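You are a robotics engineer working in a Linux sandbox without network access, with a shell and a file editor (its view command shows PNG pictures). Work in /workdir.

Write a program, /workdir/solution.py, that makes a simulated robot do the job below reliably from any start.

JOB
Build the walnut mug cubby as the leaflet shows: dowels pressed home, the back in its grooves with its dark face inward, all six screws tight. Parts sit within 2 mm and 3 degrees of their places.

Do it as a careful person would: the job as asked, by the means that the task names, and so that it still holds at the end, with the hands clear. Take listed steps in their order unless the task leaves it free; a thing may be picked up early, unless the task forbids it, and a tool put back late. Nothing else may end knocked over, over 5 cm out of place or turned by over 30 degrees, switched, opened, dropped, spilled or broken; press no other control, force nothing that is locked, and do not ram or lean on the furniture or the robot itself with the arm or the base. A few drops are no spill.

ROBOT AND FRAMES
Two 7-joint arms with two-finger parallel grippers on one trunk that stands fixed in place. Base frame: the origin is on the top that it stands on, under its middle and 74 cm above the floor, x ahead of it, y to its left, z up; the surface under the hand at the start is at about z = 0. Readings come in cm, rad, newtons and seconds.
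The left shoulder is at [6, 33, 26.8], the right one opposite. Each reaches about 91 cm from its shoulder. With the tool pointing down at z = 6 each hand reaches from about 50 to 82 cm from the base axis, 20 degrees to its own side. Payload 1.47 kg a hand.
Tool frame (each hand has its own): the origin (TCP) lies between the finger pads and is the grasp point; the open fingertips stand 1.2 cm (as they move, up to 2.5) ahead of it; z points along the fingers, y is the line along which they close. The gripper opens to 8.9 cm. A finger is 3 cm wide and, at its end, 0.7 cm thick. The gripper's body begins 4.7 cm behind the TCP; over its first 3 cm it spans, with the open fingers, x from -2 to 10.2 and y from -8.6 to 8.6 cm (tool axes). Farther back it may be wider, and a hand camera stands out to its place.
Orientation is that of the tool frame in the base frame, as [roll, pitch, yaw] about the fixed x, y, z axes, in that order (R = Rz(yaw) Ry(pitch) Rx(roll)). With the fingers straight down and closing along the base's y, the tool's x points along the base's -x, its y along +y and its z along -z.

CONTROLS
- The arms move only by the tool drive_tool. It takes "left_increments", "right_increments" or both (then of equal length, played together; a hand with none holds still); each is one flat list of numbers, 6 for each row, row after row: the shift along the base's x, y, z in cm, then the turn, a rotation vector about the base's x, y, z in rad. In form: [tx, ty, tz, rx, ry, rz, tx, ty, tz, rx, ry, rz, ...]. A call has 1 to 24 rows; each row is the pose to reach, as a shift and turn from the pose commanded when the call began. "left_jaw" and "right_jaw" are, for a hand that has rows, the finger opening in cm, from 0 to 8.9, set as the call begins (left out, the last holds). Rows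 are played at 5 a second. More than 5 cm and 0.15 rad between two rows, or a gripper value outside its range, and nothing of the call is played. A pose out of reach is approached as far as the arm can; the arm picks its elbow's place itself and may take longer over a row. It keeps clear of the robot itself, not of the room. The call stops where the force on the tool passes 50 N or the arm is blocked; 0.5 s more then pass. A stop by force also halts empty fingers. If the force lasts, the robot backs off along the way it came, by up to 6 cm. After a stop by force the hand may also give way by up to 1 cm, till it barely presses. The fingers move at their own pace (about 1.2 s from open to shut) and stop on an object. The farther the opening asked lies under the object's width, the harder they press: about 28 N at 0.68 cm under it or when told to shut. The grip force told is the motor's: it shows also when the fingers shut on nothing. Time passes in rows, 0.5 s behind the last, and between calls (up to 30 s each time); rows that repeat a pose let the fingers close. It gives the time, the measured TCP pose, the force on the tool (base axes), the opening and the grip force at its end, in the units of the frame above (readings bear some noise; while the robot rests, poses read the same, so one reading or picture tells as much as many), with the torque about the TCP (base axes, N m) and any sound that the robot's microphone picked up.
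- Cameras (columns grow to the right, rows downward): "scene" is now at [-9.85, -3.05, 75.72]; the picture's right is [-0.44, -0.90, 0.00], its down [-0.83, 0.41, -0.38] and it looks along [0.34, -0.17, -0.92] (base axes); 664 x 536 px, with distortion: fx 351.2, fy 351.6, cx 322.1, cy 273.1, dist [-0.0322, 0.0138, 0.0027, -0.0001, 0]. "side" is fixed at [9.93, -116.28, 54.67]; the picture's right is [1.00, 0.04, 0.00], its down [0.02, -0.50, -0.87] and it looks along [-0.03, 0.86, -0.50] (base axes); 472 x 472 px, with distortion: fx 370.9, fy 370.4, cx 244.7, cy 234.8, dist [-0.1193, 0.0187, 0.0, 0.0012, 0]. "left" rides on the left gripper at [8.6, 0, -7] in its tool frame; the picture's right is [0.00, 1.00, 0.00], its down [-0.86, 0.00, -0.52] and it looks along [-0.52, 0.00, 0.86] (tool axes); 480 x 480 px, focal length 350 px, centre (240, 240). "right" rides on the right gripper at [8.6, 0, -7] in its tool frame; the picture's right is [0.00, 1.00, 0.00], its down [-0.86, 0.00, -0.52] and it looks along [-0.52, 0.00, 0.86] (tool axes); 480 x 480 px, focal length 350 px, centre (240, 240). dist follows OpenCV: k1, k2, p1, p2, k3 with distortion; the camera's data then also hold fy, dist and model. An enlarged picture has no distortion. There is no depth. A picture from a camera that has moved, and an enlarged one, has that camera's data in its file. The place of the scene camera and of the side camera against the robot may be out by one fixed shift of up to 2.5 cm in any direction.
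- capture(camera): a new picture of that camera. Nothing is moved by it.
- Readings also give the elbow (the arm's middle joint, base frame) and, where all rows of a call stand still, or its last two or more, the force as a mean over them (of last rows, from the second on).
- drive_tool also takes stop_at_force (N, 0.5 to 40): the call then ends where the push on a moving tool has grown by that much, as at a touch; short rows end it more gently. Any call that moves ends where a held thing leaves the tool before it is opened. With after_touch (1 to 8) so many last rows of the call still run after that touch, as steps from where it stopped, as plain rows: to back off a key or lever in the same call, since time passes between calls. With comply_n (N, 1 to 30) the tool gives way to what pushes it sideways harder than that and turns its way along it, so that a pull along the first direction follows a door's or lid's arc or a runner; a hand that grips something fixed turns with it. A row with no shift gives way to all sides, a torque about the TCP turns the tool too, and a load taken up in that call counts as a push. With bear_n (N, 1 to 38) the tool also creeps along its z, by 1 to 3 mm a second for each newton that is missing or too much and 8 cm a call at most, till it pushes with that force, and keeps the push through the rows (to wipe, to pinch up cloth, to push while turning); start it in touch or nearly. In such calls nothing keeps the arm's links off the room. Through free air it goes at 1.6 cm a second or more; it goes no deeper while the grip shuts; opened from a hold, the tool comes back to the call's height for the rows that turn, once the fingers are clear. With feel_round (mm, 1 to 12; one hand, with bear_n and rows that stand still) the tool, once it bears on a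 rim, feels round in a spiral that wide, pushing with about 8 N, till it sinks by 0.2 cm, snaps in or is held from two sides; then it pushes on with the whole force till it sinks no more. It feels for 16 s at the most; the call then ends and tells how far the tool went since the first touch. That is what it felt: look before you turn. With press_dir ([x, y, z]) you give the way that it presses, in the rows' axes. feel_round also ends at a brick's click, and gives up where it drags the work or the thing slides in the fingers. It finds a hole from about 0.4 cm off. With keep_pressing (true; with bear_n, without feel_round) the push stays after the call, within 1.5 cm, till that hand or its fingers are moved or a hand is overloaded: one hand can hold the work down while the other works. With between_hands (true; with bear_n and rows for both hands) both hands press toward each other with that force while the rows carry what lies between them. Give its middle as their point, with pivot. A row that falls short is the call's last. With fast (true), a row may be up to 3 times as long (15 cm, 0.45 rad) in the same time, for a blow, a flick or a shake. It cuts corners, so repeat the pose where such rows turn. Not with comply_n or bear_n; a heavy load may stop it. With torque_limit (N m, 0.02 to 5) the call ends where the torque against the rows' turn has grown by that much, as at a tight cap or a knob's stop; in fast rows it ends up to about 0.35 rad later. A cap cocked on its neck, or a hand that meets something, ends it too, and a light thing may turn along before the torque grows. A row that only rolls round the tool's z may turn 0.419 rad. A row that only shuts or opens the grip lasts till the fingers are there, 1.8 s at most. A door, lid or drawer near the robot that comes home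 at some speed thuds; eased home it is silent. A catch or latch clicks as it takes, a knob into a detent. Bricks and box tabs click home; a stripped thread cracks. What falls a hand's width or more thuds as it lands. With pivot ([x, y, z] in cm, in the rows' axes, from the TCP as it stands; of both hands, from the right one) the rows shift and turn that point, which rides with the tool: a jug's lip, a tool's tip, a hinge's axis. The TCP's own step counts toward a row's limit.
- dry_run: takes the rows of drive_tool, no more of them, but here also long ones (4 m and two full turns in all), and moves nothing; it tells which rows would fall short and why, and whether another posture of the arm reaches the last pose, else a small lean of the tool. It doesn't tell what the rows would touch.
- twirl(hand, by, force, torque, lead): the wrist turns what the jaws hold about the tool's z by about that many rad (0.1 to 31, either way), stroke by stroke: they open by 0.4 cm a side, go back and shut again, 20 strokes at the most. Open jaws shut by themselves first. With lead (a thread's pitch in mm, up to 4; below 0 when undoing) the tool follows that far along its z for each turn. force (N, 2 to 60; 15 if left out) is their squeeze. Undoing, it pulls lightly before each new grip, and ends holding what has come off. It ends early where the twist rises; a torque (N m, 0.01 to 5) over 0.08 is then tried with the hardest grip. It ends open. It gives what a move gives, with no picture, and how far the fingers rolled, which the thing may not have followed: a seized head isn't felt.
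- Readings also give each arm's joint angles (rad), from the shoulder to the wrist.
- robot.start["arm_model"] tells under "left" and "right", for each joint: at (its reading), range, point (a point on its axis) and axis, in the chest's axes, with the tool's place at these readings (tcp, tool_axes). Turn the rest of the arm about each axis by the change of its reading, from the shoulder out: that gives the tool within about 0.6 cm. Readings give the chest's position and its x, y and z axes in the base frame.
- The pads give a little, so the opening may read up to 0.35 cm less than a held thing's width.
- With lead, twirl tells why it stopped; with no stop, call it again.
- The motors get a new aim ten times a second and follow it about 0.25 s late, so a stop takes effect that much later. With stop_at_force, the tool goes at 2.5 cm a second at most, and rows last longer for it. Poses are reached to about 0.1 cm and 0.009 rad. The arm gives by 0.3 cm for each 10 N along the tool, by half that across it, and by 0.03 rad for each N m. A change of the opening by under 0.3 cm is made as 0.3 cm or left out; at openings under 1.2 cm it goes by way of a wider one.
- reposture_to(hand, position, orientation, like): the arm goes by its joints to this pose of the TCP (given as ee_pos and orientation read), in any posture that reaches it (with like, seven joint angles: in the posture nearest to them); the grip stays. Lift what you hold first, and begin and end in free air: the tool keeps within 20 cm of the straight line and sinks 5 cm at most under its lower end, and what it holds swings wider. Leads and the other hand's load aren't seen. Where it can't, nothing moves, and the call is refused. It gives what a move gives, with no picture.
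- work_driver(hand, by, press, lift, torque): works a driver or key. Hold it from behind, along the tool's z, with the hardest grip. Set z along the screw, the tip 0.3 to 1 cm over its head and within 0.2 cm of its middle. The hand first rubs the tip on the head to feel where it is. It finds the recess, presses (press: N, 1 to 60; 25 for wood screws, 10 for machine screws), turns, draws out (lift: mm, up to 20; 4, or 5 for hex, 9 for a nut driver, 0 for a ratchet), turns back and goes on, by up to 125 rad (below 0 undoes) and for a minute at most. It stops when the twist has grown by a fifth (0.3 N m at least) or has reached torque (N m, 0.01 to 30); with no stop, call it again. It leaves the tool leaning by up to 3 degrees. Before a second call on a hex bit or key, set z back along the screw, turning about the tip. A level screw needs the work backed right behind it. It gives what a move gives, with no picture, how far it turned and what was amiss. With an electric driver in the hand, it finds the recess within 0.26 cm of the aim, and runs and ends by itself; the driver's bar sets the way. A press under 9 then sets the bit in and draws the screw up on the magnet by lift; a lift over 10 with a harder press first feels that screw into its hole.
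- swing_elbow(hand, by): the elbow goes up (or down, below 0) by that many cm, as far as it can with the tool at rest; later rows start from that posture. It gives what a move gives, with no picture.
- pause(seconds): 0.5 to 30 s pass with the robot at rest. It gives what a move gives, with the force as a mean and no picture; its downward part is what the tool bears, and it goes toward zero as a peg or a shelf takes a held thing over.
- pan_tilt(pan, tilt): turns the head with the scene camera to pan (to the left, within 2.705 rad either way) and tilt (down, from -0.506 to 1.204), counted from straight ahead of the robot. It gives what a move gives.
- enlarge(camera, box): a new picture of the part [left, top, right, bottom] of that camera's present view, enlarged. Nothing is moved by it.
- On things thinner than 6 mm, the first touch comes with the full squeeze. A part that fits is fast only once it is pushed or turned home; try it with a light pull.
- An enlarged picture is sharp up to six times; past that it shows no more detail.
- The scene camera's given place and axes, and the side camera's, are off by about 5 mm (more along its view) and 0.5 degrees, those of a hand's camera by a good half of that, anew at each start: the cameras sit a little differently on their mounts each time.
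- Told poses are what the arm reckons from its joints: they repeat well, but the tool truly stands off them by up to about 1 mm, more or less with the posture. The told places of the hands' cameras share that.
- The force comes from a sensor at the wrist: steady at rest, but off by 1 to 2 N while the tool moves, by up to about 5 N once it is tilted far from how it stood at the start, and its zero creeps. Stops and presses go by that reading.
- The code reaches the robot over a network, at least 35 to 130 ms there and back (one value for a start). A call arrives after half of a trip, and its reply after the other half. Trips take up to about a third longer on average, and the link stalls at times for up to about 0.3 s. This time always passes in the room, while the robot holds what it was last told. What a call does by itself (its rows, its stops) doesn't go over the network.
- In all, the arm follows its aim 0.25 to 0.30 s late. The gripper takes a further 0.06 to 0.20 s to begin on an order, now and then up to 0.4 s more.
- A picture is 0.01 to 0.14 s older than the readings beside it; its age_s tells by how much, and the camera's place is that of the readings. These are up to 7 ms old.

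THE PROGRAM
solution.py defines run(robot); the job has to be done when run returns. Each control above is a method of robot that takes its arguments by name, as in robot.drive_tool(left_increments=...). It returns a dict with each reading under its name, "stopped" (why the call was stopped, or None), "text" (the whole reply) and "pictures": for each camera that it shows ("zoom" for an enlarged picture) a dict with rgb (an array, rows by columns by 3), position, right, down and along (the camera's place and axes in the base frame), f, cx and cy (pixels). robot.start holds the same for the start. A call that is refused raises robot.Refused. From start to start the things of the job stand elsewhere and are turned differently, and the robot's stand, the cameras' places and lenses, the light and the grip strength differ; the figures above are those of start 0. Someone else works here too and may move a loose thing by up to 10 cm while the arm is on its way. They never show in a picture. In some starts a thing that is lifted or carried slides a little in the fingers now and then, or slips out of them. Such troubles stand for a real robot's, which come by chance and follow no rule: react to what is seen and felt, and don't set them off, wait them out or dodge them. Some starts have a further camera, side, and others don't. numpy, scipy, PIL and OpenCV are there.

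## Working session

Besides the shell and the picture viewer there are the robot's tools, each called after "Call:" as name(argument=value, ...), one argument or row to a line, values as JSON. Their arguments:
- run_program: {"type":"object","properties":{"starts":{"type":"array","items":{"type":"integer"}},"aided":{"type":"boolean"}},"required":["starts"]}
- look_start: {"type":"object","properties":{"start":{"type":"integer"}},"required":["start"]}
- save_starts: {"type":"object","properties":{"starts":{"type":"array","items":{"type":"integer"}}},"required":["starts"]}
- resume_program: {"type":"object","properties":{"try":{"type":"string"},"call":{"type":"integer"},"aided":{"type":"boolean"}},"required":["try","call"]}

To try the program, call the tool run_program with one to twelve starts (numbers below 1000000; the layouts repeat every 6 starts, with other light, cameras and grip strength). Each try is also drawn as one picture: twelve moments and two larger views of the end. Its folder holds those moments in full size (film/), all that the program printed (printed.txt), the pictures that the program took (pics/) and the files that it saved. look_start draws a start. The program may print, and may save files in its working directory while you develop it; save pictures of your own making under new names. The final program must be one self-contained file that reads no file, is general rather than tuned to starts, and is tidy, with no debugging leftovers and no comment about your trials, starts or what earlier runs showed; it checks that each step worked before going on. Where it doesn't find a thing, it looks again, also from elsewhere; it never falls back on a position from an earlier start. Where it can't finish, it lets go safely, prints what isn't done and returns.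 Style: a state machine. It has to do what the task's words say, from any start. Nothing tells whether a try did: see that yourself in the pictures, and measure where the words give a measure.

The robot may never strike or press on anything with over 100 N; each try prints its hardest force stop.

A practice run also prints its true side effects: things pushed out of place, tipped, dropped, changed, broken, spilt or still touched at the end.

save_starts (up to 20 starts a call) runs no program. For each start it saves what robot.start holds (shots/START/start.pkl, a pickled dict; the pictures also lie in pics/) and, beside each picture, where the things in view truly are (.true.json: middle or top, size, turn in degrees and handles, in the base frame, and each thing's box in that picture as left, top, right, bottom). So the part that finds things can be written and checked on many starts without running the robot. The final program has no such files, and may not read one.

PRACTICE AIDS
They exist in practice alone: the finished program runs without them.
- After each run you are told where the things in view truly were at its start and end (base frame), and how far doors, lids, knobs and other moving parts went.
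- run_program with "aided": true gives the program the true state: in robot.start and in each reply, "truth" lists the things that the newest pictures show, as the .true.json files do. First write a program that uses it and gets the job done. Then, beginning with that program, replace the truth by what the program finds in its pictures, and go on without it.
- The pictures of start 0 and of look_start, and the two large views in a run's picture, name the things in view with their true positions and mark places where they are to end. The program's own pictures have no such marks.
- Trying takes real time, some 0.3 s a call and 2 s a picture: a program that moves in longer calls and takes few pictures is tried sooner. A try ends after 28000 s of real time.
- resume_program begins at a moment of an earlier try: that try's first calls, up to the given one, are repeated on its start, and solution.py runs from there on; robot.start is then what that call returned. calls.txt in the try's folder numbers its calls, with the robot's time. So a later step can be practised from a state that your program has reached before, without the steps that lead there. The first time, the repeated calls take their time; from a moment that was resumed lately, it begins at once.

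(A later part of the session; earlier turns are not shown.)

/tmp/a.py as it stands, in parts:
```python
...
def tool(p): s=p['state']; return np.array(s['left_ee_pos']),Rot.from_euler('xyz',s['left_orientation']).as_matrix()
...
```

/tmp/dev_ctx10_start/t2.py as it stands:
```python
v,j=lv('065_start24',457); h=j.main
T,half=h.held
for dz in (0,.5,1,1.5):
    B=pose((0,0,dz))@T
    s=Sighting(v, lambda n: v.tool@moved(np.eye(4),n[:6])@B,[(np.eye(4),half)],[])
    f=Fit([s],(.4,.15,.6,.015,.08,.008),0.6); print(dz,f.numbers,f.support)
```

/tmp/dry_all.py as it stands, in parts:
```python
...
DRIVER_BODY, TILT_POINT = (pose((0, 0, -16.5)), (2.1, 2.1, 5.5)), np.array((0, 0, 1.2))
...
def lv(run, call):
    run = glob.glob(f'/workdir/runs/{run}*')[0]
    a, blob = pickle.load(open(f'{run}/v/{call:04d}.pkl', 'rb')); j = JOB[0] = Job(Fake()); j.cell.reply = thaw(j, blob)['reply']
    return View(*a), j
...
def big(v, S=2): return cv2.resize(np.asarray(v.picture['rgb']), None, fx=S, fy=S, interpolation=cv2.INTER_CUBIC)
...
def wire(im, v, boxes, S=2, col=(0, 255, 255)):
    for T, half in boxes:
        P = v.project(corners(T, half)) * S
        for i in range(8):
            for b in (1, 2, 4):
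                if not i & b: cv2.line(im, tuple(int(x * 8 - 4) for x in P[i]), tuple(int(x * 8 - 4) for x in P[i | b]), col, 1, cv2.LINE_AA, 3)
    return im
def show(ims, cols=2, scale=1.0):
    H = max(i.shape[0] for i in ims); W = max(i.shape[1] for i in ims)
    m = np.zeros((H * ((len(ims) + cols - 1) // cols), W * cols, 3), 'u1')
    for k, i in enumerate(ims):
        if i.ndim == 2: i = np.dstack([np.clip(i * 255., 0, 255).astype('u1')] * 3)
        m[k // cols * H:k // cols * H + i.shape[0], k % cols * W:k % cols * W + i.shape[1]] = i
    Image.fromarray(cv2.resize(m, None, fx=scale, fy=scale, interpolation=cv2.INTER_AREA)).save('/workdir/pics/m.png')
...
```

Call:
run_program(
  starts=[27,28,29,30,31,32,33,34,35,36,37,38],
)

```text
start 27: the program ran to its end; ended at 1439 s after 853 calls; force stops 0; side effects: none; picture: runs/066_start27/film.png
truly, at the start (base frame, cm): cubby bottom middle [21.6, 31.3, 0.8], turned -94.0 degrees; cubby side middle [27.6, 71.5, 8.3], turned 9.0 degrees; cubby side middle [29.3, 60.6, 8.3], turned 9.0 degrees; cubby divider middle [28.5, 66.0, 7.7], turned 9.0 degrees; cubby back middle [30.2, 55.4, 10.5], turned 9.0 degrees; cubby top middle [26.7, 77.4, 8.3], turned 9.0 degrees; cross screwdriver middle [31.0, -5.9, 10.1], turned -90.0 degrees; electric cross screwdriver middle [30.9, -14.3, 15.9], turned -90.0 degrees; way bar (green end pushed in: it drives in; red: o middle [30.4, -14.3, 10.8], slid to 0.5 (shut -0.5, open 0.5); leaflet middle [48.5, 24.2, 13.3], turned -81.0 degrees; tool block middle [31.0, -10.0, 3.5], turned -90.0 degrees; board holder middle [28.4, 66.5, 2.0], turned -81.0 degrees
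truly, at the end (base frame, cm): cubby bottom middle [25.8, 26.7, 0.8], turned -88.0 degrees; cubby side middle [25.2, 42.9, 10.8], turned -146.0 degrees; cubby side middle [26.4, 10.5, 10.8], turned -19.0 degrees; cubby divider middle [25.1, 26.6, 10.8], turned -164.0 degrees; cubby back middle [32.3, 26.9, 10.7], turned -88.0 degrees; cubby top middle [54.0, -21.8, 7.5], turned -62.0 degrees; wood screw middle [10.1, 1.0, 2.3], turned -67.0 degrees; wood screw middle [11.3, -1.8, 2.3], turned -67.0 degrees; wood screw middle [10.6, 7.7, 2.3], turned -67.0 degrees; wood screw middle [11.7, 5.0, 2.3], turned -67.0 degrees; wood screw middle [15.3, -3.4, 2.3], turned -67.0 degrees; wood screw middle [16.4, -6.1, 2.3], turned -67.0 degrees
truly, parts that move: way bar (green end pushed in: it drives in; red: o slides from -5 (shut) to 5 (open) mm: 5 at the start, 5 to 5 on the way, 5 at the end
lay_top: the right hand can't reach its place
lay_top: the right hand can't reach its place
lay_top: the right hand can't reach its place
lay_top: the right hand can't reach its place
lay_top: the right hand can't reach its place
lay_top: the right hand can't reach its place
Not done: 0 dowels, 6 screws, parts ['top']

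start 28: the program ran to its end; ended at 2053 s after 1123 calls; force stops 1, the hardest at 50 N; side effects: none; picture: runs/066_start28/film.png
truly, at the start (base frame, cm): cubby bottom middle [23.8, 29.5, 0.8], turned -89.0 degrees; cubby side middle [21.8, 70.6, 8.3], turned 8.0 degrees; cubby side middle [23.3, 59.7, 8.3], turned 8.0 degrees; cubby divider middle [22.5, 65.1, 7.7], turned 8.0 degrees; cubby back middle [24.0, 54.4, 10.5], turned 8.0 degrees; cubby top middle [21.0, 76.5, 8.3], turned 8.0 degrees; cross screwdriver middle [31.0, -5.9, 10.1], turned -90.0 degrees; electric cross screwdriver middle [30.9, -14.3, 15.9], turned -90.0 degrees; way bar (green end pushed in: it drives in; red: o middle [30.4, -14.3, 10.8], slid to 0.5 (shut -0.5, open 0.5); tool block middle [31.0, -10.0, 3.5], turned -90.0 degrees; board holder middle [22.5, 65.6, 2.0], turned -82.0 degrees; screw stand middle [11.2, -6.0, 1.6], turned -104.0 degrees; leaflet middle [57.6, 38.8, 13.3], turned -92.0 degrees
truly, at the end (base frame, cm): cubby bottom middle [27.5, 24.7, 0.8], turned -89.0 degrees; cubby side middle [27.4, 40.9, 10.8], turned -89.0 degrees; cubby side middle [27.7, 8.5, 10.8], turned -176.0 degrees; cubby divider middle [26.9, 24.7, 10.8], turned -145.0 degrees; cubby back middle [34.1, 24.8, 10.7], turned -89.0 degrees; cubby top middle [27.5, 24.7, 20.7], turned -90.0 degrees; wood screw middle [22.5, 40.9, 19.7], turned -77.0 degrees; wood screw middle [24.7, 39.7, 21.8], turned -96.0 degrees; wood screw middle [25.9, -24.9, 0.3], turned -134.0 degrees
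truly, parts that move: way bar (green end pushed in: it drives in; red: o slides from -5 (shut) to 5 (open) mm: 5 at the start, 5 to 5 on the way, 5 at the end; electric cross screwdriver shaft turns from 0 (shut) to 360 (open) degrees: 0 at the start, -10878.8 to 0 on the way, -10878.7 at the end
drive_screw: the driver isn't seen in the hand
A screw has dropped off the bit.
drive_screw: the driver isn't seen in the hand
A screw has dropped off the bit.
return_driver: the driver doesn't go into its hole
drive_screw: the driver isn't seen in the hand
While letting go: the left hand can't reach its place
Not done: 0 dowels, 6 screws, parts []

start 29: the program ran to its end; ended at 2222 s after 1081 calls; force stops 1, the hardest at 50 N; side effects: none; picture: runs/066_start29/film.png
truly, at the start (base frame, cm): cubby bottom middle [21.4, 25.7, 0.8], turned -96.0 degrees; cubby side middle [24.2, 73.5, 8.3], turned 17.0 degrees; cubby side middle [27.4, 63.0, 8.3], turned 17.0 degrees; cubby divider middle [25.8, 68.2, 7.7], turned 17.0 degrees; cubby back middle [28.9, 57.9, 10.5], turned 17.0 degrees; cubby top middle [22.5, 79.3, 8.3], turned 17.0 degrees; cross screwdriver middle [31.0, -5.9, 10.1], turned -90.0 degrees; electric cross screwdriver middle [30.9, -14.3, 15.9], turned -90.0 degrees; way bar (green end pushed in: it drives in; red: o middle [30.4, -14.3, 10.8], slid to 0.5 (shut -0.5, open 0.5); tool block middle [31.0, -10.0, 3.5], turned -90.0 degrees; electric cross screwdriver shaft middle [31.0, -14.3, 5.5], turned to -0.0 degrees (shut 0.0, open 360.0); leaflet middle [54.7, 22.4, 13.3], turned -106.0 degrees; board holder middle [25.6, 68.7, 2.0], turned -73.0 degrees; screw stand middle [14.1, -10.2, 1.6], turned -82.0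 degrees
truly, at the end (base frame, cm): cubby bottom middle [27.1, 23.8, 0.8], turned -86.0 degrees; cubby side middle [26.0, 39.9, 10.8], turned 93.0 degrees; cubby side middle [28.2, 7.6, 10.8], turned -97.0 degrees; cubby divider middle [26.5, 23.7, 10.8], turned 154.0 degrees; cubby back middle [33.6, 24.2, 10.7], turned -86.0 degrees; cubby top middle [27.1, 23.8, 20.7], turned -86.0 degrees; wood screw middle [29.5, 40.2, 19.7], turned 39.0 degrees; wood screw middle [22.3, 23.5, 19.7], turned -8.0 degrees; wood screw middle [30.6, 24.0, 19.7], turned -5.0 degrees; wood screw middle [31.7, 7.9, 19.7], turned -52.0 degrees; wood screw middle [23.4, 7.3, 19.7], turned 28.0 degrees
truly, parts that move: way bar (green end pushed in: it drives in; red: o slides from -5 (shut) to 5 (open) mm: 5 at the start, 5 to 5 on the way, 5 at the end; electric cross screwdriver shaft turns from 0 (shut) to 360 (open) degrees: -0 at the start, -27440.5 to -0 on the way, -27440.5 at the end
The head of the screw at (-4.8, -16.2) isn't seen.
The cubby is built.

start 30: the program ran to its end; ended at 2423 s after 1149 calls; force stops 1, the hardest at 50 N; side effects: none; picture: runs/066_start30/film.png
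truly, at the start (base frame, cm): cubby bottom middle [20.5, -34.8, 0.8], turned -89.0 degrees; cubby side middle [26.2, 17.7, 8.3], turned 8.0 degrees; cubby side middle [27.8, 6.8, 8.3], turned 8.0 degrees; cubby divider middle [27.0, 12.2, 7.7], turned 8.0 degrees; cubby back middle [28.6, 1.6, 10.5], turned 8.0 degrees; cubby top middle [25.4, 23.6, 8.3], turned 8.0 degrees; wooden dowel middle [8.0, -61.6, 3.0], turned -119.0 degrees; wooden dowel middle [6.5, -64.2, 3.0], turned -119.0 degrees; wooden dowel middle [2.1, -72.1, 3.0], turned -119.0 degrees; wooden dowel middle [0.6, -74.7, 3.0], turned -119.0 degrees; wooden dowel middle [7.7, -68.3, 3.0], turned -119.0 degrees; wooden dowel middle [6.2, -70.9, 3.0], turned -119.0 degrees; cross screwdriver middle [31.0, -65.9, 10.1], turned -90.0 degrees; leaflet middle [50.6, -36.3, 13.3], turned -83.0 degrees; electric cross screwdriver middle [30.9, -74.3, 15.9], turned -90.0 degrees; way bar (green end pushed in: it drives in; red: o middle [30.4, -74.3, 10.8], slid to 0.5 (shut -0.5, open 0.5)
truly, at the end (base frame, cm): cubby bottom middle [27.7, -23.5, 0.8], turned -94.0 degrees; cubby side middle [28.7, -7.3, 10.8], turned 74.0 degrees; cubby side middle [26.6, -39.7, 10.8], turned -102.0 degrees; cubby divider middle [27.0, -23.5, 10.8], turned 123.0 degrees; cubby back middle [34.2, -24.0, 10.7], turned -94.0 degrees; cubby top middle [27.7, -23.5, 20.7], turned -94.0 degrees; wooden dowel middle [23.9, -7.0, 2.0], turned -2.0 degrees; wooden dowel middle [32.2, -7.6, 2.0], turned 27.0 degrees; wood screw middle [21.8, -39.4, 19.7], turned -38.0 degrees; wooden dowel middle [22.9, -23.2, 2.0], turned 27.0 degrees; wooden dowel middle [31.2, -23.7, 2.0], turned 56.0 degrees; wood screw middle [22.9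, -23.2, 19.7], turned 80.0 degrees; wooden dowel middle [21.9, -39.4, 2.0], turned -32.0 degrees; wooden dowel middle [30.1, -39.9, 2.0], turned 0.0 degrees; wood screw middle [30.1, -39.9, 19.7], turned -99.0 degrees; wood screw middle [31.1, -23.7, 19.7], turned 20.0 degrees
truly, parts that move: way bar (green end pushed in: it drives in; red: o slides from -5 (shut) to 5 (open) mm: 5 at the start, -5 to 5 on the way, -5 at the end; electric cross screwdriver shaft turns from 0 (shut) to 360 (open) degrees: -0 at the start, -34408.6 to 0.1 on the way, -34408.6 at the end
A screw has dropped off the bit.
While letting go: the driver doesn't go into its hole
Not done: 0 dowels, 1 screws, parts []

start 31: the program ran to its end; ended at 1736 s after 973 calls; force stops 0; side effects: none; picture: runs/066_start31/film.png
truly, at the start (base frame, cm): cubby bottom middle [22.3, 27.4, 0.8], turned -90.0 degrees; cubby side middle [26.8, 73.3, 8.3], turned 5.0 degrees; cubby side middle [27.8, 62.3, 8.3], turned 5.0 degrees; cubby divider middle [27.3, 67.8, 7.7], turned 5.0 degrees; cubby back middle [28.3, 57.1, 10.5], turned 5.0 degrees; cubby top middle [26.2, 79.2, 8.3], turned 5.0 degrees; wooden dowel middle [7.8, -12.9, 3.0], turned -95.0 degrees; cross screwdriver middle [31.0, -5.9, 10.1], turned -90.0 degrees; electric cross screwdriver middle [30.9, -14.3, 15.9], turned -90.0 degrees; way bar (green end pushed in: it drives in; red: o middle [30.4, -14.3, 10.8], slid to 0.5 (shut -0.5, open 0.5); electric cross screwdriver shaft middle [31.0, -14.3, 5.5], turned to -0.0 degrees (shut 0.0, open 360.0); tool block middle [31.0, -10.0, 3.5], turned -90.0 degrees; board holder middle [27.3, 68.3, 2.0], turned -85.0 degrees; screw stand middle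 [9.9, -5.6, 1.6], turned -95.0 degrees; leaflet middle [58.1, 22.5, 13.3], turned -99.0 degrees
truly, at the end (base frame, cm): cubby bottom middle [27.5, 24.1, 0.8], turned -88.0 degrees; cubby side middle [26.9, 40.3, 10.8], turned 179.0 degrees; cubby side middle [28.2, 7.9, 10.8], turned -1.0 degrees; cubby divider middle [26.9, 24.1, 10.8], turned -169.0 degrees; cubby back middle [34.0, 24.3, 10.7], turned -88.0 degrees; cubby top middle [27.4, 24.1, 20.7], turned -88.0 degrees; wood screw middle [32.6, -14.7, 7.3], turned -127.0 degrees
truly, parts that move: way bar (green end pushed in: it drives in; red: o slides from -5 (shut) to 5 (open) mm: 5 at the start, 5 to 5 on the way, 5 at the end; electric cross screwdriver shaft turns from 0 (shut) to 360 (open) degrees: -0 at the start, -5359.4 to -0 on the way, -5359.4 at the end
A screw has dropped off the bit.
return_driver: the driver doesn't go into its hole
return_driver: the driver doesn't go into its hole
return_driver: the driver doesn't go into its hole
return_driver: the driver doesn't go into its hole
return_driver: the driver doesn't go into its hole
return_driver: the driver doesn't go into its hole
While letting go: the driver doesn't go into its hole
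While letting go: what the left hand held has slipped out
Not done: 0 dowels, 6 screws, parts []

start 32: the program ran to its end; ended at 2116 s after 1078 calls; force stops 0; side effects: none; picture: runs/066_start32/film.png
truly, at the start (base frame, cm): cubby bottom middle [24.1, 23.9, 0.8], turned -78.0 degrees; cubby side middle [19.7, 73.4, 8.3], turned 7.0 degrees; cubby side middle [21.0, 62.5, 8.3], turned 7.0 degrees; cubby divider middle [20.3, 68.0, 7.7], turned 7.0 degrees; cubby back middle [21.6, 57.3, 10.5], turned 7.0 degrees; cubby top middle [19.0, 79.4, 8.3], turned 7.0 degrees; wooden dowel middle [4.7, -10.1, 3.0], turned -53.0 degrees; wooden dowel middle [6.5, -12.5, 3.0], turned -53.0 degrees; wood screw middle [8.3, -14.9, 2.3], turned -53.0 degrees; wood screw middle [10.1, -17.3, 2.3], turned -53.0 degrees; wooden dowel middle [11.9, -19.7, 3.0], turned -53.0 degrees; wooden dowel middle [13.7, -22.1, 3.0], turned -53.0 degrees; wood screw middle [7.2, -8.3, 2.3], turned -53.0 degrees; wood screw middle [9.0, -10.7, 2.3], turned -53.0 degrees; wooden dowel middle [10.7, -13.1, 3.0], turned -53.0 degrees; wooden dowel middle [12.5, -15.5, 3.0], turned -53.0 degrees
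truly, at the end (base frame, cm): cubby bottom middle [29.4, 24.2, 0.8], turned -84.0 degrees; cubby side middle [27.6, 40.3, 10.8], turned -73.0 degrees; cubby side middle [31.1, 8.1, 10.8], turned -133.0 degrees; cubby divider middle [28.7, 24.1, 10.8], turned 169.0 degrees; cubby back middle [35.9, 24.9, 10.7], turned -84.0 degrees; cubby top middle [29.4, 24.2, 20.7], turned -84.0 degrees; wooden dowel middle [22.9, 39.8, 2.0], turned 36.0 degrees; wooden dowel middle [31.1, 40.7, 2.0], turned 40.0 degrees; wood screw middle [31.1, 40.7, 19.7], turned -43.0 degrees; wood screw middle [26.4, 7.6, 19.7], turned 24.0 degrees; wooden dowel middle [24.6, 23.7, 2.0], turned -111.0 degrees; wooden dowel middle [32.9, 24.6, 2.0], turned -113.0 degrees; wood screw middle [34.6, 8.5, 19.7], turned 37.0 degrees; wood screw middle [22.8, 39.8, 19.7], turned 122.0 degrees; wooden dowel middle [26.4, 7.6, 2.0], turned -50.0 degrees; wooden dowel middle [34.6, 8.5, 2.0], turned -56.0 degrees
The cubby is built.

start 33: the program ran to its end; ended at 2116 s after 1101 calls; force stops 1, the hardest at 50 N; side effects: none; picture: runs/066_start33/film.png
truly, at the start (base frame, cm): cubby bottom middle [21.6, 31.3, 0.8], turned -94.0 degrees; cubby side middle [27.6, 71.5, 8.3], turned 9.0 degrees; cubby side middle [29.3, 60.6, 8.3], turned 9.0 degrees; cubby divider middle [28.5, 66.1, 7.7], turned 9.0 degrees; cubby back middle [30.1, 55.4, 10.5], turned 9.0 degrees; cubby top middle [26.7, 77.4, 8.3], turned 9.0 degrees; wooden dowel middle [12.5, -4.5, 3.0], turned -67.0 degrees; wooden dowel middle [13.7, -7.3, 3.0], turned -67.0 degrees; cross screwdriver middle [31.0, -5.9, 10.1], turned -90.0 degrees; leaflet middle [48.5, 24.2, 13.3], turned -81.0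 degrees; electric cross screwdriver middle [30.9, -14.3, 15.9], turned -90.0 degrees; way bar (green end pushed in: it drives in; red: o middle [30.4, -14.3, 10.8], slid to 0.5 (shut -0.5, open 0.5); tool block middle [31.0, -10.0, 3.5], turned -90.0 degrees; board holder middle [28.4, 66.5, 2.0], turned -81.0 degrees; screw stand middle [12.1, 0.2, 1.6], turned -67.0 degrees
truly, at the end (base frame, cm): cubby bottom middle [26.6, 26.6, 0.8], turned -86.0 degrees; cubby side middle [25.5, 42.8, 10.8], turned 96.0 degrees; cubby side middle [27.7, 10.5, 10.8], turned -91.0 degrees; cubby divider middle [25.9, 26.6, 10.8], turned -84.0 degrees; cubby back middle [33.1, 27.1, 10.7], turned -86.0 degrees; cubby top middle [26.6, 26.6, 20.7], turned -86.0 degrees; wood screw middle [31.2, 10.7, 19.7], turned 56.0 degrees; wood screw middle [29.0, 43.0, 19.7], turned -45.0 degrees; wood screw middle [30.1, 26.9, 19.7], turned 96.0 degrees; wood screw middle [22.9, 10.1, 19.7], turned 20.0 degrees; wood screw middle [20.7, 42.5, 19.7], turned -11.0 degrees; wood screw middle [21.8, 26.3, 19.7], turned -69.0 degrees
truly, parts that move: way bar (green end pushed in: it drives in; red: o slides from -5 (shut) to 5 (open) mm: 5 at the start, 5 to 5 on the way, 5 at the end; electric cross screwdriver shaft turns from 0 (shut) to 360 (open) degrees: -0.2 at the start, -23874.2 to -0.2 on the way, -23874.2 at the end
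The cubby is built.

start 34: the program ran to its end; ended at 2143 s after 1072 calls; force stops 0; side effects: none; picture: runs/066_start34/film.png
truly, at the start (base frame, cm): cubby bottom middle [23.8, 29.5, 0.8], turned -89.0 degrees; cubby side middle [21.8, 70.6, 8.3], turned 8.0 degrees; cubby side middle [23.3, 59.7, 8.3], turned 8.0 degrees; cubby divider middle [22.5, 65.1, 7.7], turned 8.0 degrees; cubby back middle [24.0, 54.4, 10.5], turned 8.0 degrees; cubby top middle [21.0, 76.5, 8.3], turned 8.0 degrees; wooden dowel middle [11.6, 1.7, 3.0], turned -104.0 degrees; wooden dowel middle [10.8, -1.3, 3.0], turned -104.0 degrees; wooden dowel middle [8.6, -10.0, 3.0], turned -104.0 degrees; wooden dowel middle [7.8, -12.9, 3.0], turned -104.0 degrees; wooden dowel middle [13.0, -4.9, 3.0], turned -104.0 degrees; wooden dowel middle [12.2, -7.8, 3.0], turned -104.0 degrees; cross screwdriver middle [31.0, -5.9, 10.1], turned -90.0 degrees; electric cross screwdriver middle [30.9, -14.3, 15.9], turned -90.0 degrees; way bar (green end pushed in: it drives in; red: o middle [30.4, -14.3, 10.8], slid to 0.5 (shut -0.5, open 0.5); tool block middle [31.0, -10.0, 3.5], turned -90.0 degrees
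truly, at the end (base frame, cm): cubby bottom middle [28.0, 24.5, 0.8], turned -86.0 degrees; cubby side middle [27.0, 40.7, 10.8], turned 95.0 degrees; cubby side middle [29.0, 8.3, 10.8], turned -92.0 degrees; cubby divider middle [27.3, 24.5, 10.8], turned -127.0 degrees; cubby back middle [34.5, 24.9, 10.7], turned -86.0 degrees; cubby top middle [28.0, 24.5, 20.7], turned -86.0 degrees; wooden dowel middle [22.2, 40.4, 2.0], turned -55.0 degrees; wooden dowel middle [30.5, 40.9, 2.0], turned -84.0 degrees; wood screw middle [30.5, 40.9, 19.7], turned 88.0 degrees; wooden dowel middle [23.2, 24.2, 2.0], turned -25.0 degrees; wooden dowel middle [31.5, 24.7, 2.0], turned -115.0 degrees; wood screw middle [31.5, 24.7, 19.7], turned 2.0 degrees; wood screw middle [24.2, 8.0, 19.7], turned 163.0 degrees; wooden dowel middle [24.2, 8.1, 2.0], turned -26.0 degrees; wooden dowel middle [32.5, 8.6, 2.0], turned -59.0 degrees; wood screw middle [32.5, 8.6, 19.7], turned 129.0 degrees
truly, parts that move: way bar (green end pushed in: it drives in; red: o slides from -5 (shut) to 5 (open) mm: 5 at the start, 5 to 5 on the way, 5 at the end; electric cross screwdriver shaft turns from 0 (shut) to 360 (open) degrees: -0 at the start, -25512.9 to -0 on the way, -25512.9 at the end
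The cubby is built.

start 35: the program ran to its end; ended at 2086 s after 996 calls; force stops 0; side effects: none; picture: runs/066_start35/film.png
truly, at the start (base frame, cm): cubby bottom middle [21.4, 25.7, 0.8], turned -96.0 degrees; cubby side middle [24.2, 73.5, 8.3], turned 17.0 degrees; cubby side middle [27.4, 63.0, 8.3], turned 17.0 degrees; cubby divider middle [25.8, 68.2, 7.7], turned 17.0 degrees; cubby back middle [28.9, 57.9, 10.5], turned 17.0 degrees; cubby top middle [22.5, 79.3, 8.3], turned 17.0 degrees; wooden dowel middle [13.3, -14.8, 3.0], turned -82.0 degrees; wooden dowel middle [13.8, -17.8, 3.0], turned -82.0 degrees; cross screwdriver middle [31.0, -5.9, 10.1], turned -90.0 degrees; electric cross screwdriver middle [30.9, -14.3, 15.9], turned -90.0 degrees; way bar (green end pushed in: it drives in; red: o middle [30.4, -14.3, 10.8], slid to 0.5 (shut -0.5, open 0.5); leaflet middle [54.7, 22.4, 13.3], turned -106.0 degrees; tool block middle [31.0, -10.0, 3.5], turned -90.0 degrees; board holder middle [25.6, 68.7, 2.0], turned -73.0 degrees; screw stand middle [14.1, -10.2, 1.6], turned -82.0 degrees
truly, at the end (base frame, cm): cubby bottom middle [27.6, 24.6, 0.8], turned -84.0 degrees; cubby side middle [26.0, 40.8, 10.8], turned 99.0 degrees; cubby side middle [29.2, 8.5, 10.8], turned -86.0 degrees; cubby divider middle [27.0, 24.6, 10.8], turned -81.0 degrees; cubby back middle [34.1, 25.2, 10.7], turned -84.0 degrees; cubby top middle [27.6, 24.6, 20.7], turned -84.0 degrees; wood screw middle [21.2, 40.3, 19.7], turned -13.0 degrees; wood screw middle [29.5, 41.1, 19.7], turned 148.0 degrees; wood screw middle [31.1, 25.0, 19.7], turned 23.0 degrees; wood screw middle [32.7, 8.8, 19.7], turned 43.0 degrees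; wood screw middle [24.5, 8.0, 19.7], turned -66.0 degrees; wood screw middle [22.8, 24.2, 19.7], turned -13.0 degrees
truly, parts that move: way bar (green end pushed in: it drives in; red: o slides from -5 (shut) to 5 (open) mm: 5 at the start, 5 to 5 on the way, 5 at the end; electric cross screwdriver shaft turns from 0 (shut) to 360 (open) degrees: -0.2 at the start, -25371.7 to -0.2 on the way, -25371.7 at the end
The cubby is built.

start 36: the program ran to its end; ended at 1822 s after 961 calls; force stops 0; side effects: none; picture: runs/066_start36/film.png
truly, at the start (base frame, cm): cubby bottom middle [20.5, -34.8, 0.8], turned -89.0 degrees; cubby side middle [26.2, 17.7, 8.3], turned 8.0 degrees; cubby side middle [27.8, 6.8, 8.3], turned 8.0 degrees; cubby divider middle [27.0, 12.3, 7.7], turned 8.0 degrees; cubby back middle [28.6, 1.6, 10.5], turned 8.0 degrees; cubby top middle [25.4, 23.6, 8.3], turned 8.0 degrees; wooden dowel middle [8.0, -61.6, 3.0], turned -119.0 degrees; wooden dowel middle [6.5, -64.2, 3.0], turned -119.0 degrees; wooden dowel middle [2.1, -72.1, 3.0], turned -119.0 degrees; wooden dowel middle [0.6, -74.7, 3.0], turned -119.0 degrees; wooden dowel middle [7.7, -68.3, 3.0], turned -119.0 degrees; wooden dowel middle [6.2, -70.9, 3.0], turned -119.0 degrees; leaflet middle [50.6, -36.3, 13.3], turned -83.0 degrees; cross screwdriver middle [31.0, -65.9, 10.1], turned -90.0 degrees; electric cross screwdriver middle [30.9, -74.3, 15.9], turned -90.0 degrees; board holder middle [27.0, 12.7, 2.0], turned -82.0 degrees
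truly, at the end (base frame, cm): cubby bottom middle [27.2, -24.1, 0.8], turned -93.0 degrees; cubby side middle [28.0, -7.9, 10.8], turned 112.0 degrees; cubby side middle [26.3, -40.3, 10.8], turned -90.0 degrees; cubby divider middle [26.5, -24.1, 10.8], turned 163.0 degrees; cubby back middle [33.7, -24.4, 10.7], turned -93.0 degrees; cubby top middle [27.2, -24.1, 20.7], turned -93.0 degrees; wooden dowel middle [23.2, -7.7, 2.0], turned -4.0 degrees; wooden dowel middle [31.5, -8.1, 2.0], turned 28.0 degrees; wood screw middle [28.8, -51.9, 0.3], turned -150.0 degrees; wooden dowel middle [22.4, -23.8, 2.0], turned 27.0 degrees; wooden dowel middle [30.7, -24.3, 2.0], turned 54.0 degrees; wood screw middle [21.5, -40.0, 19.7], turned 41.0 degrees; wooden dowel middle [21.6, -40.0, 2.0], turned -29.0 degrees; wooden dowel middle [29.8, -40.4, 2.0], turned -4.0 degrees; cross screwdriver middle [31.0, -65.6, 10.1], turned -90.0 degrees; leaflet middle [50.6, -36.3, 13.3], turned -83.0 degrees
truly, parts that move: way bar (green end pushed in: it drives in; red: o slides from -5 (shut) to 5 (open) mm: 5 at the start, -5 to 5 on the way, -5 at the end; electric cross screwdriver shaft turns from 0 (shut) to 360 (open) degrees: -0 at the start, -17677.6 to -0 on the way, -17677.6 at the end
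check_screw: the driver isn't seen in the hand
check_screw: the driver isn't seen in the hand
check_screw: the driver isn't seen in the hand
check_screw: the driver isn't seen in the hand
check_screw: the driver isn't seen in the hand
check_screw: the driver isn't seen in the hand
While letting go: the right hand can't reach its place
Not done: 0 dowels, 3 screws, parts []

start 37: the program ran to its end; ended at 2030 s after 1017 calls; force stops 0; side effects: none; picture: runs/066_start37/film.png
truly, at the start (base frame, cm): cubby bottom middle [22.3, 27.4, 0.8], turned -90.0 degrees; cubby side middle [26.8, 73.3, 8.3], turned 5.0 degrees; cubby side middle [27.8, 62.3, 8.3], turned 5.0 degrees; cubby divider middle [27.3, 67.8, 7.7], turned 5.0 degrees; cubby back middle [28.3, 57.1, 10.5], turned 5.0 degrees; cubby top middle [26.2, 79.2, 8.3], turned 5.0 degrees; wooden dowel middle [9.1, 2.0, 3.0], turned -95.0 degrees; wooden dowel middle [8.8, -1.0, 3.0], turned -95.0 degrees; wooden dowel middle [8.1, -9.9, 3.0], turned -95.0 degrees; wooden dowel middle [7.8, -12.9, 3.0], turned -95.0 degrees; wooden dowel middle [11.6, -4.2, 3.0], turned -95.0 degrees; wooden dowel middle [11.3, -7.2, 3.0], turned -95.0 degrees; cross screwdriver middle [31.0, -5.9, 10.1], turned -90.0 degrees; electric cross screwdriver middle [30.9, -14.3, 15.9], turned -90.0 degrees; way bar (green end pushed in: it drives in; red: o middle [30.4, -14.3, 10.8], slid to 0.5 (shut -0.5, open 0.5); tool block middle [31.0, -10.0, 3.5], turned -90.0 degrees
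truly, at the end (base frame, cm): cubby bottom middle [28.1, 23.4, 0.8], turned -89.0 degrees; cubby side middle [27.7, 39.6, 10.8], turned 95.0 degrees; cubby side middle [28.5, 7.2, 10.8], turned -94.0 degrees; cubby divider middle [27.5, 23.4, 10.8], turned -93.0 degrees; cubby back middle [34.7, 23.5, 10.7], turned -89.0 degrees; cubby top middle [28.1, 23.4, 20.7], turned -89.0 degrees; wooden dowel middle [22.9, 39.5, 2.0], turned -60.0 degrees; wooden dowel middle [31.2, 39.7, 2.0], turned -87.0 degrees; wood screw middle [23.7, 7.1, 19.7], turned -129.0 degrees; wood screw middle [22.9, 39.5, 19.7], turned 20.0 degrees; wooden dowel middle [23.3, 23.3, 2.0], turned -27.0 degrees; wooden dowel middle [31.6, 23.5, 2.0], turned -115.0 degrees; wood screw middle [31.6, 23.5, 19.7], turned 56.0 degrees; wood screw middle [32.0, 7.3, 19.7], turned -82.0 degrees; wooden dowel middle [23.7, 7.1, 2.0], turned -21.0 degrees; wooden dowel middle [32.0, 7.3, 2.0], turned -58.0 degrees
truly, parts that move: way bar (green end pushed in: it drives in; red: o slides from -5 (shut) to 5 (open) mm: 5 at the start, 5 to 5 on the way, 5 at the end; electric cross screwdriver shaft turns from 0 (shut) to 360 (open) degrees: -0 at the start, -24635.2 to -0 on the way, -24635.2 at the end
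The head of the screw at (-4.8, -16.2) isn't seen.
The cubby is built.

start 38: the program ran to its end; ended at 688 s after 423 calls; force stops 0; side effects: none; picture: runs/066_start38/film.png
truly, at the start (base frame, cm): cubby bottom middle [24.1, 23.9, 0.8], turned -78.0 degrees; cubby side middle [19.7, 73.4, 8.3], turned 7.0 degrees; cubby side middle [21.0, 62.5, 8.3], turned 7.0 degrees; cubby divider middle [20.3, 68.0, 7.7], turned 7.0 degrees; cubby back middle [21.6, 57.3, 10.5], turned 7.0 degrees; cubby top middle [19.0, 79.4, 8.3], turned 7.0 degrees; wooden dowel middle [4.7, -10.1, 3.0], turned -53.0 degrees; wooden dowel middle [6.5, -12.5, 3.0], turned -53.0 degrees; wood screw middle [10.1, -17.3, 2.3], turned -53.0 degrees; wooden dowel middle [11.9, -19.7, 3.0], turned -53.0 degrees; wooden dowel middle [13.7, -22.1, 3.0], turned -53.0 degrees; wooden dowel middle [10.7, -13.1, 3.0], turned -53.0 degrees; wooden dowel middle [12.5, -15.5, 3.0], turned -53.0 degrees; wood screw middle [14.3, -17.9, 2.3], turned -53.0 degrees; wood screw middle [16.1, -20.3, 2.3], turned -53.0 degrees; cross screwdriver middle [31.0, -10.9, 10.1], turned -90.0 degrees
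truly, at the end (base frame, cm): cubby bottom middle [27.0, 24.0, 0.8], turned -79.0 degrees; cubby side middle [46.8, -14.4, 0.8], turned 118.0 degrees; cubby side middle [21.0, 62.5, 8.3], turned 7.0 degrees; cubby divider middle [20.3, 68.0, 7.7], turned 7.0 degrees; cubby back middle [21.6, 57.3, 10.5], turned 7.0 degrees; cubby top middle [19.0, 79.4, 8.3], turned 7.0 degrees; wooden dowel middle [19.3, 39.0, 2.0], turned 38.0 degrees; wooden dowel middle [27.5, 40.5, 2.0], turned 40.0 degrees; wood screw middle [10.0, -17.3, 2.3], turned -54.0 degrees; wooden dowel middle [11.9, -19.7, 3.0], turned -54.0 degrees; wooden dowel middle [13.6, -22.1, 3.0], turned -54.0 degrees; wooden dowel middle [10.7, -13.1, 3.0], turned -54.0 degrees; wooden dowel middle [12.5, -15.5, 3.0], turned -54.0 degrees; wood screw middle [14.3, -17.9, 2.3], turned -54.0 degrees; wood screw middle [16.1, -20.3, 2.3], turned -54.0 degrees
set_upright: the board isn't seen in the left hand
set_upright: the board isn't seen in the left hand
set_upright: the board isn't seen in the left hand
set_upright: the left side doesn't go onto its dowels
set_upright: the bottom has been moved
square_up: the right hand can't reach its place
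square_up: the right hand can't reach its place
square_up: the right hand can't reach its place
square_up: the right hand can't reach its place
square_up: the right hand can't reach its place
square_up: the right hand can't reach its place
Not done: 4 dowels, 6 screws, parts ['left side', 'right side', 'divider', 'back', 'top']
```

```bash
cd /workdir/dev; cd /workdir/runs; for s in 28; do n=$(grep -n 'STATE fetch_driver' 066_start$s/log.txt | head -1 | cut -d: -f1); tail -n +$n 066_start$s/log.txt | grep -vE 'track|spot' | cut -c1-190 | head -130; done
```

```text
[864 1475] STATE fetch_driver top [-4.8 16.2 21.5] real 1052
[873 1485] driver [ 30.84  -14.243] [4.1   4.101] 0.0523
[876 1493] STATE lift_driver top [-4.8 16.2 21.5] real 1062
[880 1499] body 0 0 [-0.068  0.009 -0.284 -0.    -0.   ] 1 26
[880 1499] bit at (-0.07 0.01 18.44 | 0.00)
[880 1499] STATE fetch_screw top [-4.8 16.2 21.5] real 1066
[886 1509] body 0 0 [ 0.     0.    -0.053 -0.001  0.004] 1 26
[886 1509] bit at (0.00 0.02 18.38 | -0.04 0.24 0.00)
[890 1554] worked None bit at [ 9.496 -7.119  6.049] yaw -2.98 [ 0.995 -0.25   0.464  2.225  0.106  1.15  -1.578]
[893 1557] body 0 0 [-0.     0.    -0.001 -0.001 -0.004] 1 26
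[893 1557] bit at (-0.06 0.03 18.38 | -0.08 0.04 -0.00)
[895 1558] shank 0.348
[895 1558] STATE drive_screw top [-4.8 16.2 21.5] real 1124
[903 1574] body 0 0 [-0.    -0.     0.001  0.002  0.001] 0.692 26
[903 1574] body 1.2 0 [ 0.    -0.    -0.236  0.003 -0.002] 0.733 30
[903 1574] body -1 0 [-0.    -0.     0.001  0.003 -0.   ] 0.636 22
[903 1574] body 2.4 0 [ 0.    -0.     0.011  0.001  0.001] 0.737 38
[903 1574] body 0 0.08 [-0.     0.     0.107 -0.012 -0.026] 0.667 27
[903 1574] body 1.2 0.08 [-0.     0.     0.148 -0.013 -0.026] 0.382 34
[903 1574] body -1 0.08 [-0.     0.     0.154 -0.01  -0.022] 0.318 22
[903 1574] body 2.4 0.08 [-0.     0.     0.151 -0.013 -0.027] 0.325 40
[903 1574] body 0 -0.08 [ 0.    -0.     0.222  0.012  0.036] 0.429 28
[903 1574] body 1.2 -0.08 [ 0.    -0.     0.175  0.015  0.035] 0.647 34
[903 1574] body -1 -0.08 [ 0.     0.     0.165 -0.006  0.023] 0.364 22
[903 1574] body 2.4 -0.08 [ 0.    -0.     0.099  0.017  0.031] 0.395 38
[903 1574] TROUBLE drive_screw the driver isn't seen in the hand None
[903 1574] STATE drive_screw top [-4.8 16.2 21.5] real 1138
[909 1579] body 0 0 [-0.    -0.     0.001  0.002  0.001] 0.692 26
[909 1579] body 1.2 0 [ 0.     0.    -0.348  0.003 -0.003] 1 30
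[909 1579] bit at (-0.12 -0.02 19.23 | 0.09 -0.15 -0.00)
[911 1580] shank 0.102
[913 1582] STOP work_driver the force on the tool passed its limit at 50 N (the readings are from after the stop); the commanded pose is now the measured one [-0.6  0.  -2.7] [0.  0.4 0.5]
[913 1636] worked the force on the tool passed its limit at 50 N (the readings are from after the stop); the commanded pose is now the measured one bit at [22.663 40.798 21.188] yaw 0.829 [-
[914 1638] STATE check_screw top [-4.8 16.2 21.5] real 1213
[916 1639] body 0 0 [-0.    -0.    -0.115  0.004 -0.012] 0.733 30
[916 1639] body 1.2 0 [-0.    -0.     0.005  0.003 -0.01 ] 0.694 36
[916 1639] body -1 0 [-0.    -0.     0.296  0.     0.001] 0.893 28
[916 1639] bit at (-0.11 -0.02 18.53 | 0.09 -0.12 -0.00)
[918 1640] shank 0.000624
[918 1640] head None ended 0.391
[923 1644] body 0 0 [-0.    -0.     0.123  0.003 -0.008] 1 28
[923 1644] bit at (-0.25 -0.07 18.65 | 0.25 -0.58 -0.00)
[925 1645] STATE fetch_screw top [-4.8 16.2 21.5] real 1225
[927 1647] body 0 0 [-0.     0.     0.059  0.001 -0.005] 1 28
[927 1647] bit at (-0.33 -0.09 18.71 | 0.31 -0.84 0.00)
[929 1648] shank -0.00766
[937 1660] body 0 0 [-0.     0.     0.051  0.    -0.005] 1 28
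[937 1660] bit at (-0.41 -0.09 18.76 | 0.31 -1.12 0.00)
[941 1701] worked None bit at [10.126 -4.15   6.141] yaw -2.18 [ 1.208 -0.384  0.223  2.358  0.103  1.131 -0.808]
[944 1704] body 0 0 [-0.     0.     0.007 -0.002 -0.005] 1 28
[944 1704] bit at (-0.50 -0.05 18.76 | 0.20 -1.40 0.00)
[946 1705] shank 0.329
[946 1705] STATE drive_screw top [-4.8 16.2 21.5] real 1286
[955 1720] body 0 0 [-0.     0.     0.063 -0.005 -0.001] 0.714 28
[955 1720] body 1.2 0 [-0.     0.    -0.042 -0.003 -0.008] 0.765 34
[955 1720] body -1 0 [ 0.     0.     0.022 -0.005  0.005] 0.667 24
[955 1720] body 2.4 0 [-0.     0.    -0.025 -0.003 -0.014] 0.725 40
[955 1720] body 0 0.08 [-0.     0.     0.059 -0.016 -0.037] 0.414 29
[955 1720] body 1.2 0.08 [-0.     0.     0.149 -0.019 -0.035] 0.389 36
[955 1720] body -1 0.08 [-0.    -0.     0.099 -0.001 -0.018] 0.417 24
[955 1720] body 2.4 0.08 [-0.     0.     0.191 -0.004 -0.002] 0.0238 42
[955 1720] body 0 -0.08 [ 0.    -0.     0.188  0.01   0.026] 0.379 29
[955 1720] body 1.2 -0.08 [ 0.    -0.     0.082  0.011  0.024] 0.629 35
[955 1720] body -1 -0.08 [ 0.    -0.     0.182  0.011  0.023] 0.333 24
[955 1720] body 2.4 -0.08 [0.    0.    0.187 0.007 0.031] 0.476 42
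[955 1720] TROUBLE drive_screw the driver isn't seen in the hand None
[955 1720] STATE drive_screw top [-4.8 16.2 21.5] real 1301
[960 1724] body 0 0 [-0.     0.     0.33  -0.005  0.001] 1 30
[960 1724] bit at (-0.47 0.04 19.09 | -0.09 -1.32 0.01)
[962 1725] shank 0.111
[964 1726] STOP work_driver the driver has come to a stand: the screw is home, or wants a harder push [-0.1  0.4 -2.3] [0.4 0.4 0.4]
[964 1754] worked the driver has come to a stand: the screw is home, or wants a harder push bit at [22.636 40.809 21.887] yaw 0.815 [-0.265 -0.976 -0.056  2.238 -0.07   1.833  0.497]
[965 1756] STATE check_screw top [-4.8 16.2 21.5] real 1341
[967 1757] body 0 0 [-0.    -0.    -0.019  0.002 -0.004] 1 30
[967 1757] bit at (-0.54 0.00 19.07 | 0.02 -1.52 0.00)
[969 1758] shank -0.0104
[969 1758] head 0 ended 0.404
[974 1762] body 0 0 [-0.    -0.     0.024  0.    -0.002] 1 30
[974 1762] bit at (-0.57 -0.00 19.10 | 0.04 -1.63 0.00)
[978 1765] STOP work_driver the driver has come to a stand: the screw is home, or wants a harder push [-0.5  0.  -2.6] [0.3 0.4 0.5]
[978 1791] worked the driver has come to a stand: the screw is home, or wants a harder push bit at [22.795 40.916 21.754] yaw 0.836 [-0.281 -1.004 -0.051  2.258 -0.066  1.815  0.508]
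[980 1794] STATE check_screw top [-4.8 16.2 21.5] real 1379
[982 1795] body 0 0 [-0.     0.    -0.139  0.004 -0.017] 1 30
[982 1795] bit at (-0.87 -0.08 18.95 | 0.29 -2.58 0.00)
[984 1796] shank 0.0178
[984 1796] head 0 ended 0.382
[989 1800] body 0 0 [-0.     0.    -0.009  0.    -0.   ] 1 30
[989 1800] bit at (-0.87 -0.08 18.94 | 0.29 -2.59 0.00)
[993 1802] STOP work_driver the driver has come to a stand: the screw is home, or wants a harder push [-0.2  0.5 -2.2] [0.3 0.5 0.5]
[993 1828] worked the driver has come to a stand: the screw is home, or wants a harder push bit at [22.82 41.   21.69] yaw 0.829 [-0.286 -1.068 -0.054  2.299 -0.068  1.792  0.492]
[994 1830] STATE check_screw top [-4.8 16.2 21.5] real 1420
[996 1831] body 0 0 [-0.     0.    -0.257 -0.001 -0.015] 1 28
[996 1831] bit at (-1.12 -0.06 18.66 | 0.21 -3.42 0.01)
[998 1832] shank 0.0433
[998 1832] head 0 ended 0.431
[1003 1836] body 0 0 [-0.    -0.     0.012  0.001 -0.003] 1 28
[1003 1836] bit at (-1.17 -0.07 18.67 | 0.25 -3.57 0.00)
[1008 1840] STOP work_driver the driver has come to a stand: the screw is home, or wants a harder push [ 0.5  0.9 -1.9] [0.5 0.3 0.3]
[1008 1867] worked the driver has come to a stand: the screw is home, or wants a harder push bit at [22.99  41.237 21.716] yaw 0.815 [-0.288 -1.086 -0.026  2.32  -0.079  1.77   0.49 ]
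[1009 1869] STATE check_screw top [-4.8 16.2 21.5] real 1462
[1011 1870] body 0 0 [-0.     0.    -0.369 -0.004 -0.022] 1 26
[1011 1870] bit at (-1.54 0.01 18.28 | -0.00 -4.83 0.01)
[1013 1871] shank 0.0996
[1013 1871] STATE drive_screw top [-4.8 16.2 21.5] real 1466
[1018 1875] body 0 0 [-0.    -0.     0.029  0.001 -0.003] 1 26
[1018 1875] bit at (-1.60 -0.00 18.30 | 0.03 -5.01 0.01)
[1020 1876] shank -0.0146
[1020 1876] STATE fetch_screw top [-4.8 16.2 21.5] real 1472
[1022 1877] body 0 0 [-0.    -0.     0.027  0.001 -0.002] 1 26
[1022 1877] bit at (-1.64 -0.01 18.32 | 0.06 -5.15 0.01)
[1024 1878] shank -0.0188
[1024 1878] STATE return_driver top [-4.8 16.2 21.5] real 1476
[1029 1887] body 0 0 [-0.    -0.     0.11   0.004 -0.01 ] 1 27
[1029 1887] bit at (-1.81 -0.07 18.41 | 0.27 -5.71 0.00)
[1034 1890] body 0 0 [-0.     0.     0.038 -0.    -0.004] 1 28
[1034 1890] bit at (-1.88 -0.07 18.45 | 0.24 -5.94 0.00)
[1040 1896] holstered [-0.016 -0.052  5.729] [-0.6  0.7 -2.4]
[1041 1898] TROUBLE return_driver the driver doesn't go into its hole None
[1041 1898] STATE return_driver top [-4.8 16.2 21.5] real 1493
[1047 1904] body 0 0 [0.    0.    0.007 0.    0.   ] 1 28
[1047 1904] bit at (-1.87 -0.07 18.45 | 0.26 -5.92 0.00)
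[1052 1908] body 0 0 [-0.     0.     0.339 -0.005 -0.006] 1 29
[1052 1908] bit at (-1.97 0.02 18.78 | -0.03 -6.25 0.02)
[1056 1915] holstered [0.067 0.078 0.446] [-1.   0.2 -1.3]
[1062 1922] driver [ 30.716 -14.401] [4.105 4.105] 0.184
[1062 1922] STATE fetch_driver top [-4.8 16.2 21.5] real 1511
[1069 1929] driver [ 30.7   -14.392] [4.119 4.119] 0.032
[1072 1937] STATE lift_driver top [-4.8 16.2 21.5] real 1518
[1077 1943] body 0 0 [-0.182  0.016 -0.262 -0.    -0.   ] 1 26
[1077 1943] bit at (-0.18 0.02 18.51 | -0.00 -0.00 0.00)
```

```bash
cd /workdir/dev; cat off.py; cat t.sh; cat t2.py | head -60; cat mont.py
```

```text
import glob, sys
class Fake:
    class Refused(Exception): pass
    def __init__(s, n=1): s.start = pickle.load(open(f'/workdir/shots/{n}/start.pkl', 'rb'))
def log(*a): print(' '.join(fmt(v) for v in a))
def lv(run, call):
    run = glob.glob(f'/workdir/runs/{run}*')[0]
    a, blob = pickle.load(open(f'{run}/v/{call:04d}.pkl', 'rb')); j = JOB[0] = Job(Fake()); j.cell.reply = thaw(j, blob)['reply']
    return View(*a), j
def ls(run): return [int(f[-8:-4]) for f in sorted(glob.glob(glob.glob(f'/workdir/runs/{run}*')[0] + '/v/*.pkl'))]
def big(v, S=2): return cv2.resize(np.asarray(v.picture['rgb']), None, fx=S, fy=S, interpolation=cv2.INTER_CUBIC)
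def draw(sightings, numbers, S=2):
    ims = {}
    for s in sightings:
        im = ims.setdefault(id(s.view), big(s.view, S))
        ok = np.abs(s.misfit(numbers)) < np.maximum(.05, .8 * s.scale)
        for p, o in zip(s.view.pixels(s.in_camera(numbers, s.points)), ok):
            cv2.circle(im, tuple(int(v) for v in p * S), 1, (0, 255, 0) if o else (255, 0, 0), -1)
    return list(ims.values())
def wire(im, v, boxes, S=2, col=(0, 255, 255)):
    for T, half in boxes:
        P = v.project(corners(T, half)) * S
        for i in range(8):
            for b in (1, 2, 4):
                if not i & b: cv2.line(im, tuple(int(x * 8 - 4) for x in P[i]), tuple(int(x * 8 - 4) for x in P[i | b]), col, 1, cv2.LINE_AA, 3)
    return im
def show(ims, cols=2, scale=1.0):
    H = max(i.shape[0] for i in ims); W = max(i.shape[1] for i in ims)
    m = np.zeros((H * ((len(ims) + cols - 1) // cols), W * cols, 3), 'u1')
    for k, i in enumerate(ims):
        if i.ndim == 2: i = np.dstack([np.clip(i * 255., 0, 255).astype('u1')] * 3)
        m[k // cols * H:k // cols * H + i.shape[0], k % cols * W:k % cols * W + i.shape[1]] = i
    Image.fromarray(cv2.resize(m, None, fx=scale, fy=scale, interpolation=cv2.INTER_AREA)).save('/workdir/pics/m.png')
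LAY = {0: dict(rack=(27,12.8,8.4), block=(31,-70,0), stand=(5.6,-68.9,-29), leaflet=(50.6,-36.3,7)),
 1: dict(rack=(27.3,68.3,5), block=(31,-10,0), stand=(9.95,-5.6,-5), leaflet=(58.1,22.5,-9)),
 2: dict(rack=(20,67,10), block=(31,-15,0), stand=(10.4,-15.2,37), leaflet=(51.7,23.5,9)),
 3: dict(rack=(28.4,66.5,9), block=(31,-10,0), stand=(12.1,.2,23), leaflet=(48.5,24.2,9)),
 4: dict(rack=(22.5,65.6,8), block=(31,-10,0), stand=(11.2,-6,-14), leaflet=(57.5,38.6,-3)),
 5: dict(rack=(25.6,68.7,17), block=(31,-10,0), stand=(14.2,-10.1,8), leaflet=(54.7,22.4,-16))}
def put(h, T=None, q=None):
    if q is None: q = h.rate([T])[0]
    T = h.arm.forward(q); r = h.cell.reply; n = h.name
    r[n + '_ee_pos'] = list(T[:3, 3]); r[n + '_orientation'] = to_angles(T); r[n + '_joint angles'] = list(q); h.aim = T
def layout(k, built=('bottom', 'left side', 'right side', 'divider', 'back')):
    j = JOB[0] = Job(Fake(k)); j.cell.reply = dict(j.cell.reply); L = LAY[k]
    j.main, j.far = j.cell.hands[::-1] if k == 0 else j.cell.hands
    j.built = list(built); j.racked = [p for p in SLOT if p not in built]
    for t, (x, y, a) in L.items(): j.note(t, flat(x, y, rad(a)))
    j.note('driver', j.place['block'] @ pose((0, -4.2, 0)))
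    j.note('cubby', j.building_site())
    for h in j.cell.hands:
        j.cell.reply[h.name + '_opening'] = 3.0
        q = h.arm.postures(aimed(h.base + (-12, 41 * h.side, 47), -Z, (-12, 41 * h.side, 0))); put(h, q=q[np.argmin(np.abs(q[:, 2]) + .1 * np.abs(q[:, 6]))])
    return j
def lst(run, name, k=0):
    f = sorted(glob.glob(glob.glob(f'/workdir/runs/{run}*')[0] + f'/s/*{name}*.pkl'))[k]
    j = JOB[0] = Job(Fake()); j.cell.reply = thaw(j, open(f, 'rb').read())['reply']; return j
#!/bin/bash
cd /workdir/dev; cat a_core.py kit.py b_vision.py c_table.py d_job.py model.py xp.py off.py "${1:-t2.py}" > t.py; shift; python3 t.py "$@"
j=layout(2); h=j.far
for away,z in (((-12,41),47),((-14,52),40),((-15,56),36),((-22,50),38),((-10,58),34)):
    a=np.array((away[0],away[1]*h.side,0)); q,c=h.rate([aimed(h.base+a+z*Z,-Z,a)]); print(away,z,q,c)
import sys
from PIL import Image
cols=int(sys.argv[1]); scale=float(sys.argv[2])
ims=[Image.open(f).convert('RGB') for f in sys.argv[3:]]
ims=[i.resize((int(i.size[0]*scale),int(i.size[1]*scale)),Image.LANCZOS) for i in ims]
W=max(i.size[0] for i in ims);H=max(i.size[1] for i in ims)
m=Image.new('RGB',(cols*W,((len(ims)+cols-1)//cols)*H))
for k,i in enumerate(ims): m.paste(i,((k%cols)*W,(k//cols)*H))
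m.save('/workdir/pics/m.png')
```

```bash
cd /workdir/dev; cat > t2.py <<'EOF'
ims=[]
for call in (880,903,909,911,916,967,1011,1013):
    v,j=lv('066_start28',call)
    im=big(v,1)
    wire(im,v,[(v.tool@j.driver@DRIVER_BODY[0],DRIVER_BODY[1])],1)
    cv2.putText(im,str(call),(5,20),0,.6,(255,0,0),2); ims.append(im)
show(ims,4,0.9)
EOF
./t.sh t2.py
```

```text
(no output)
```

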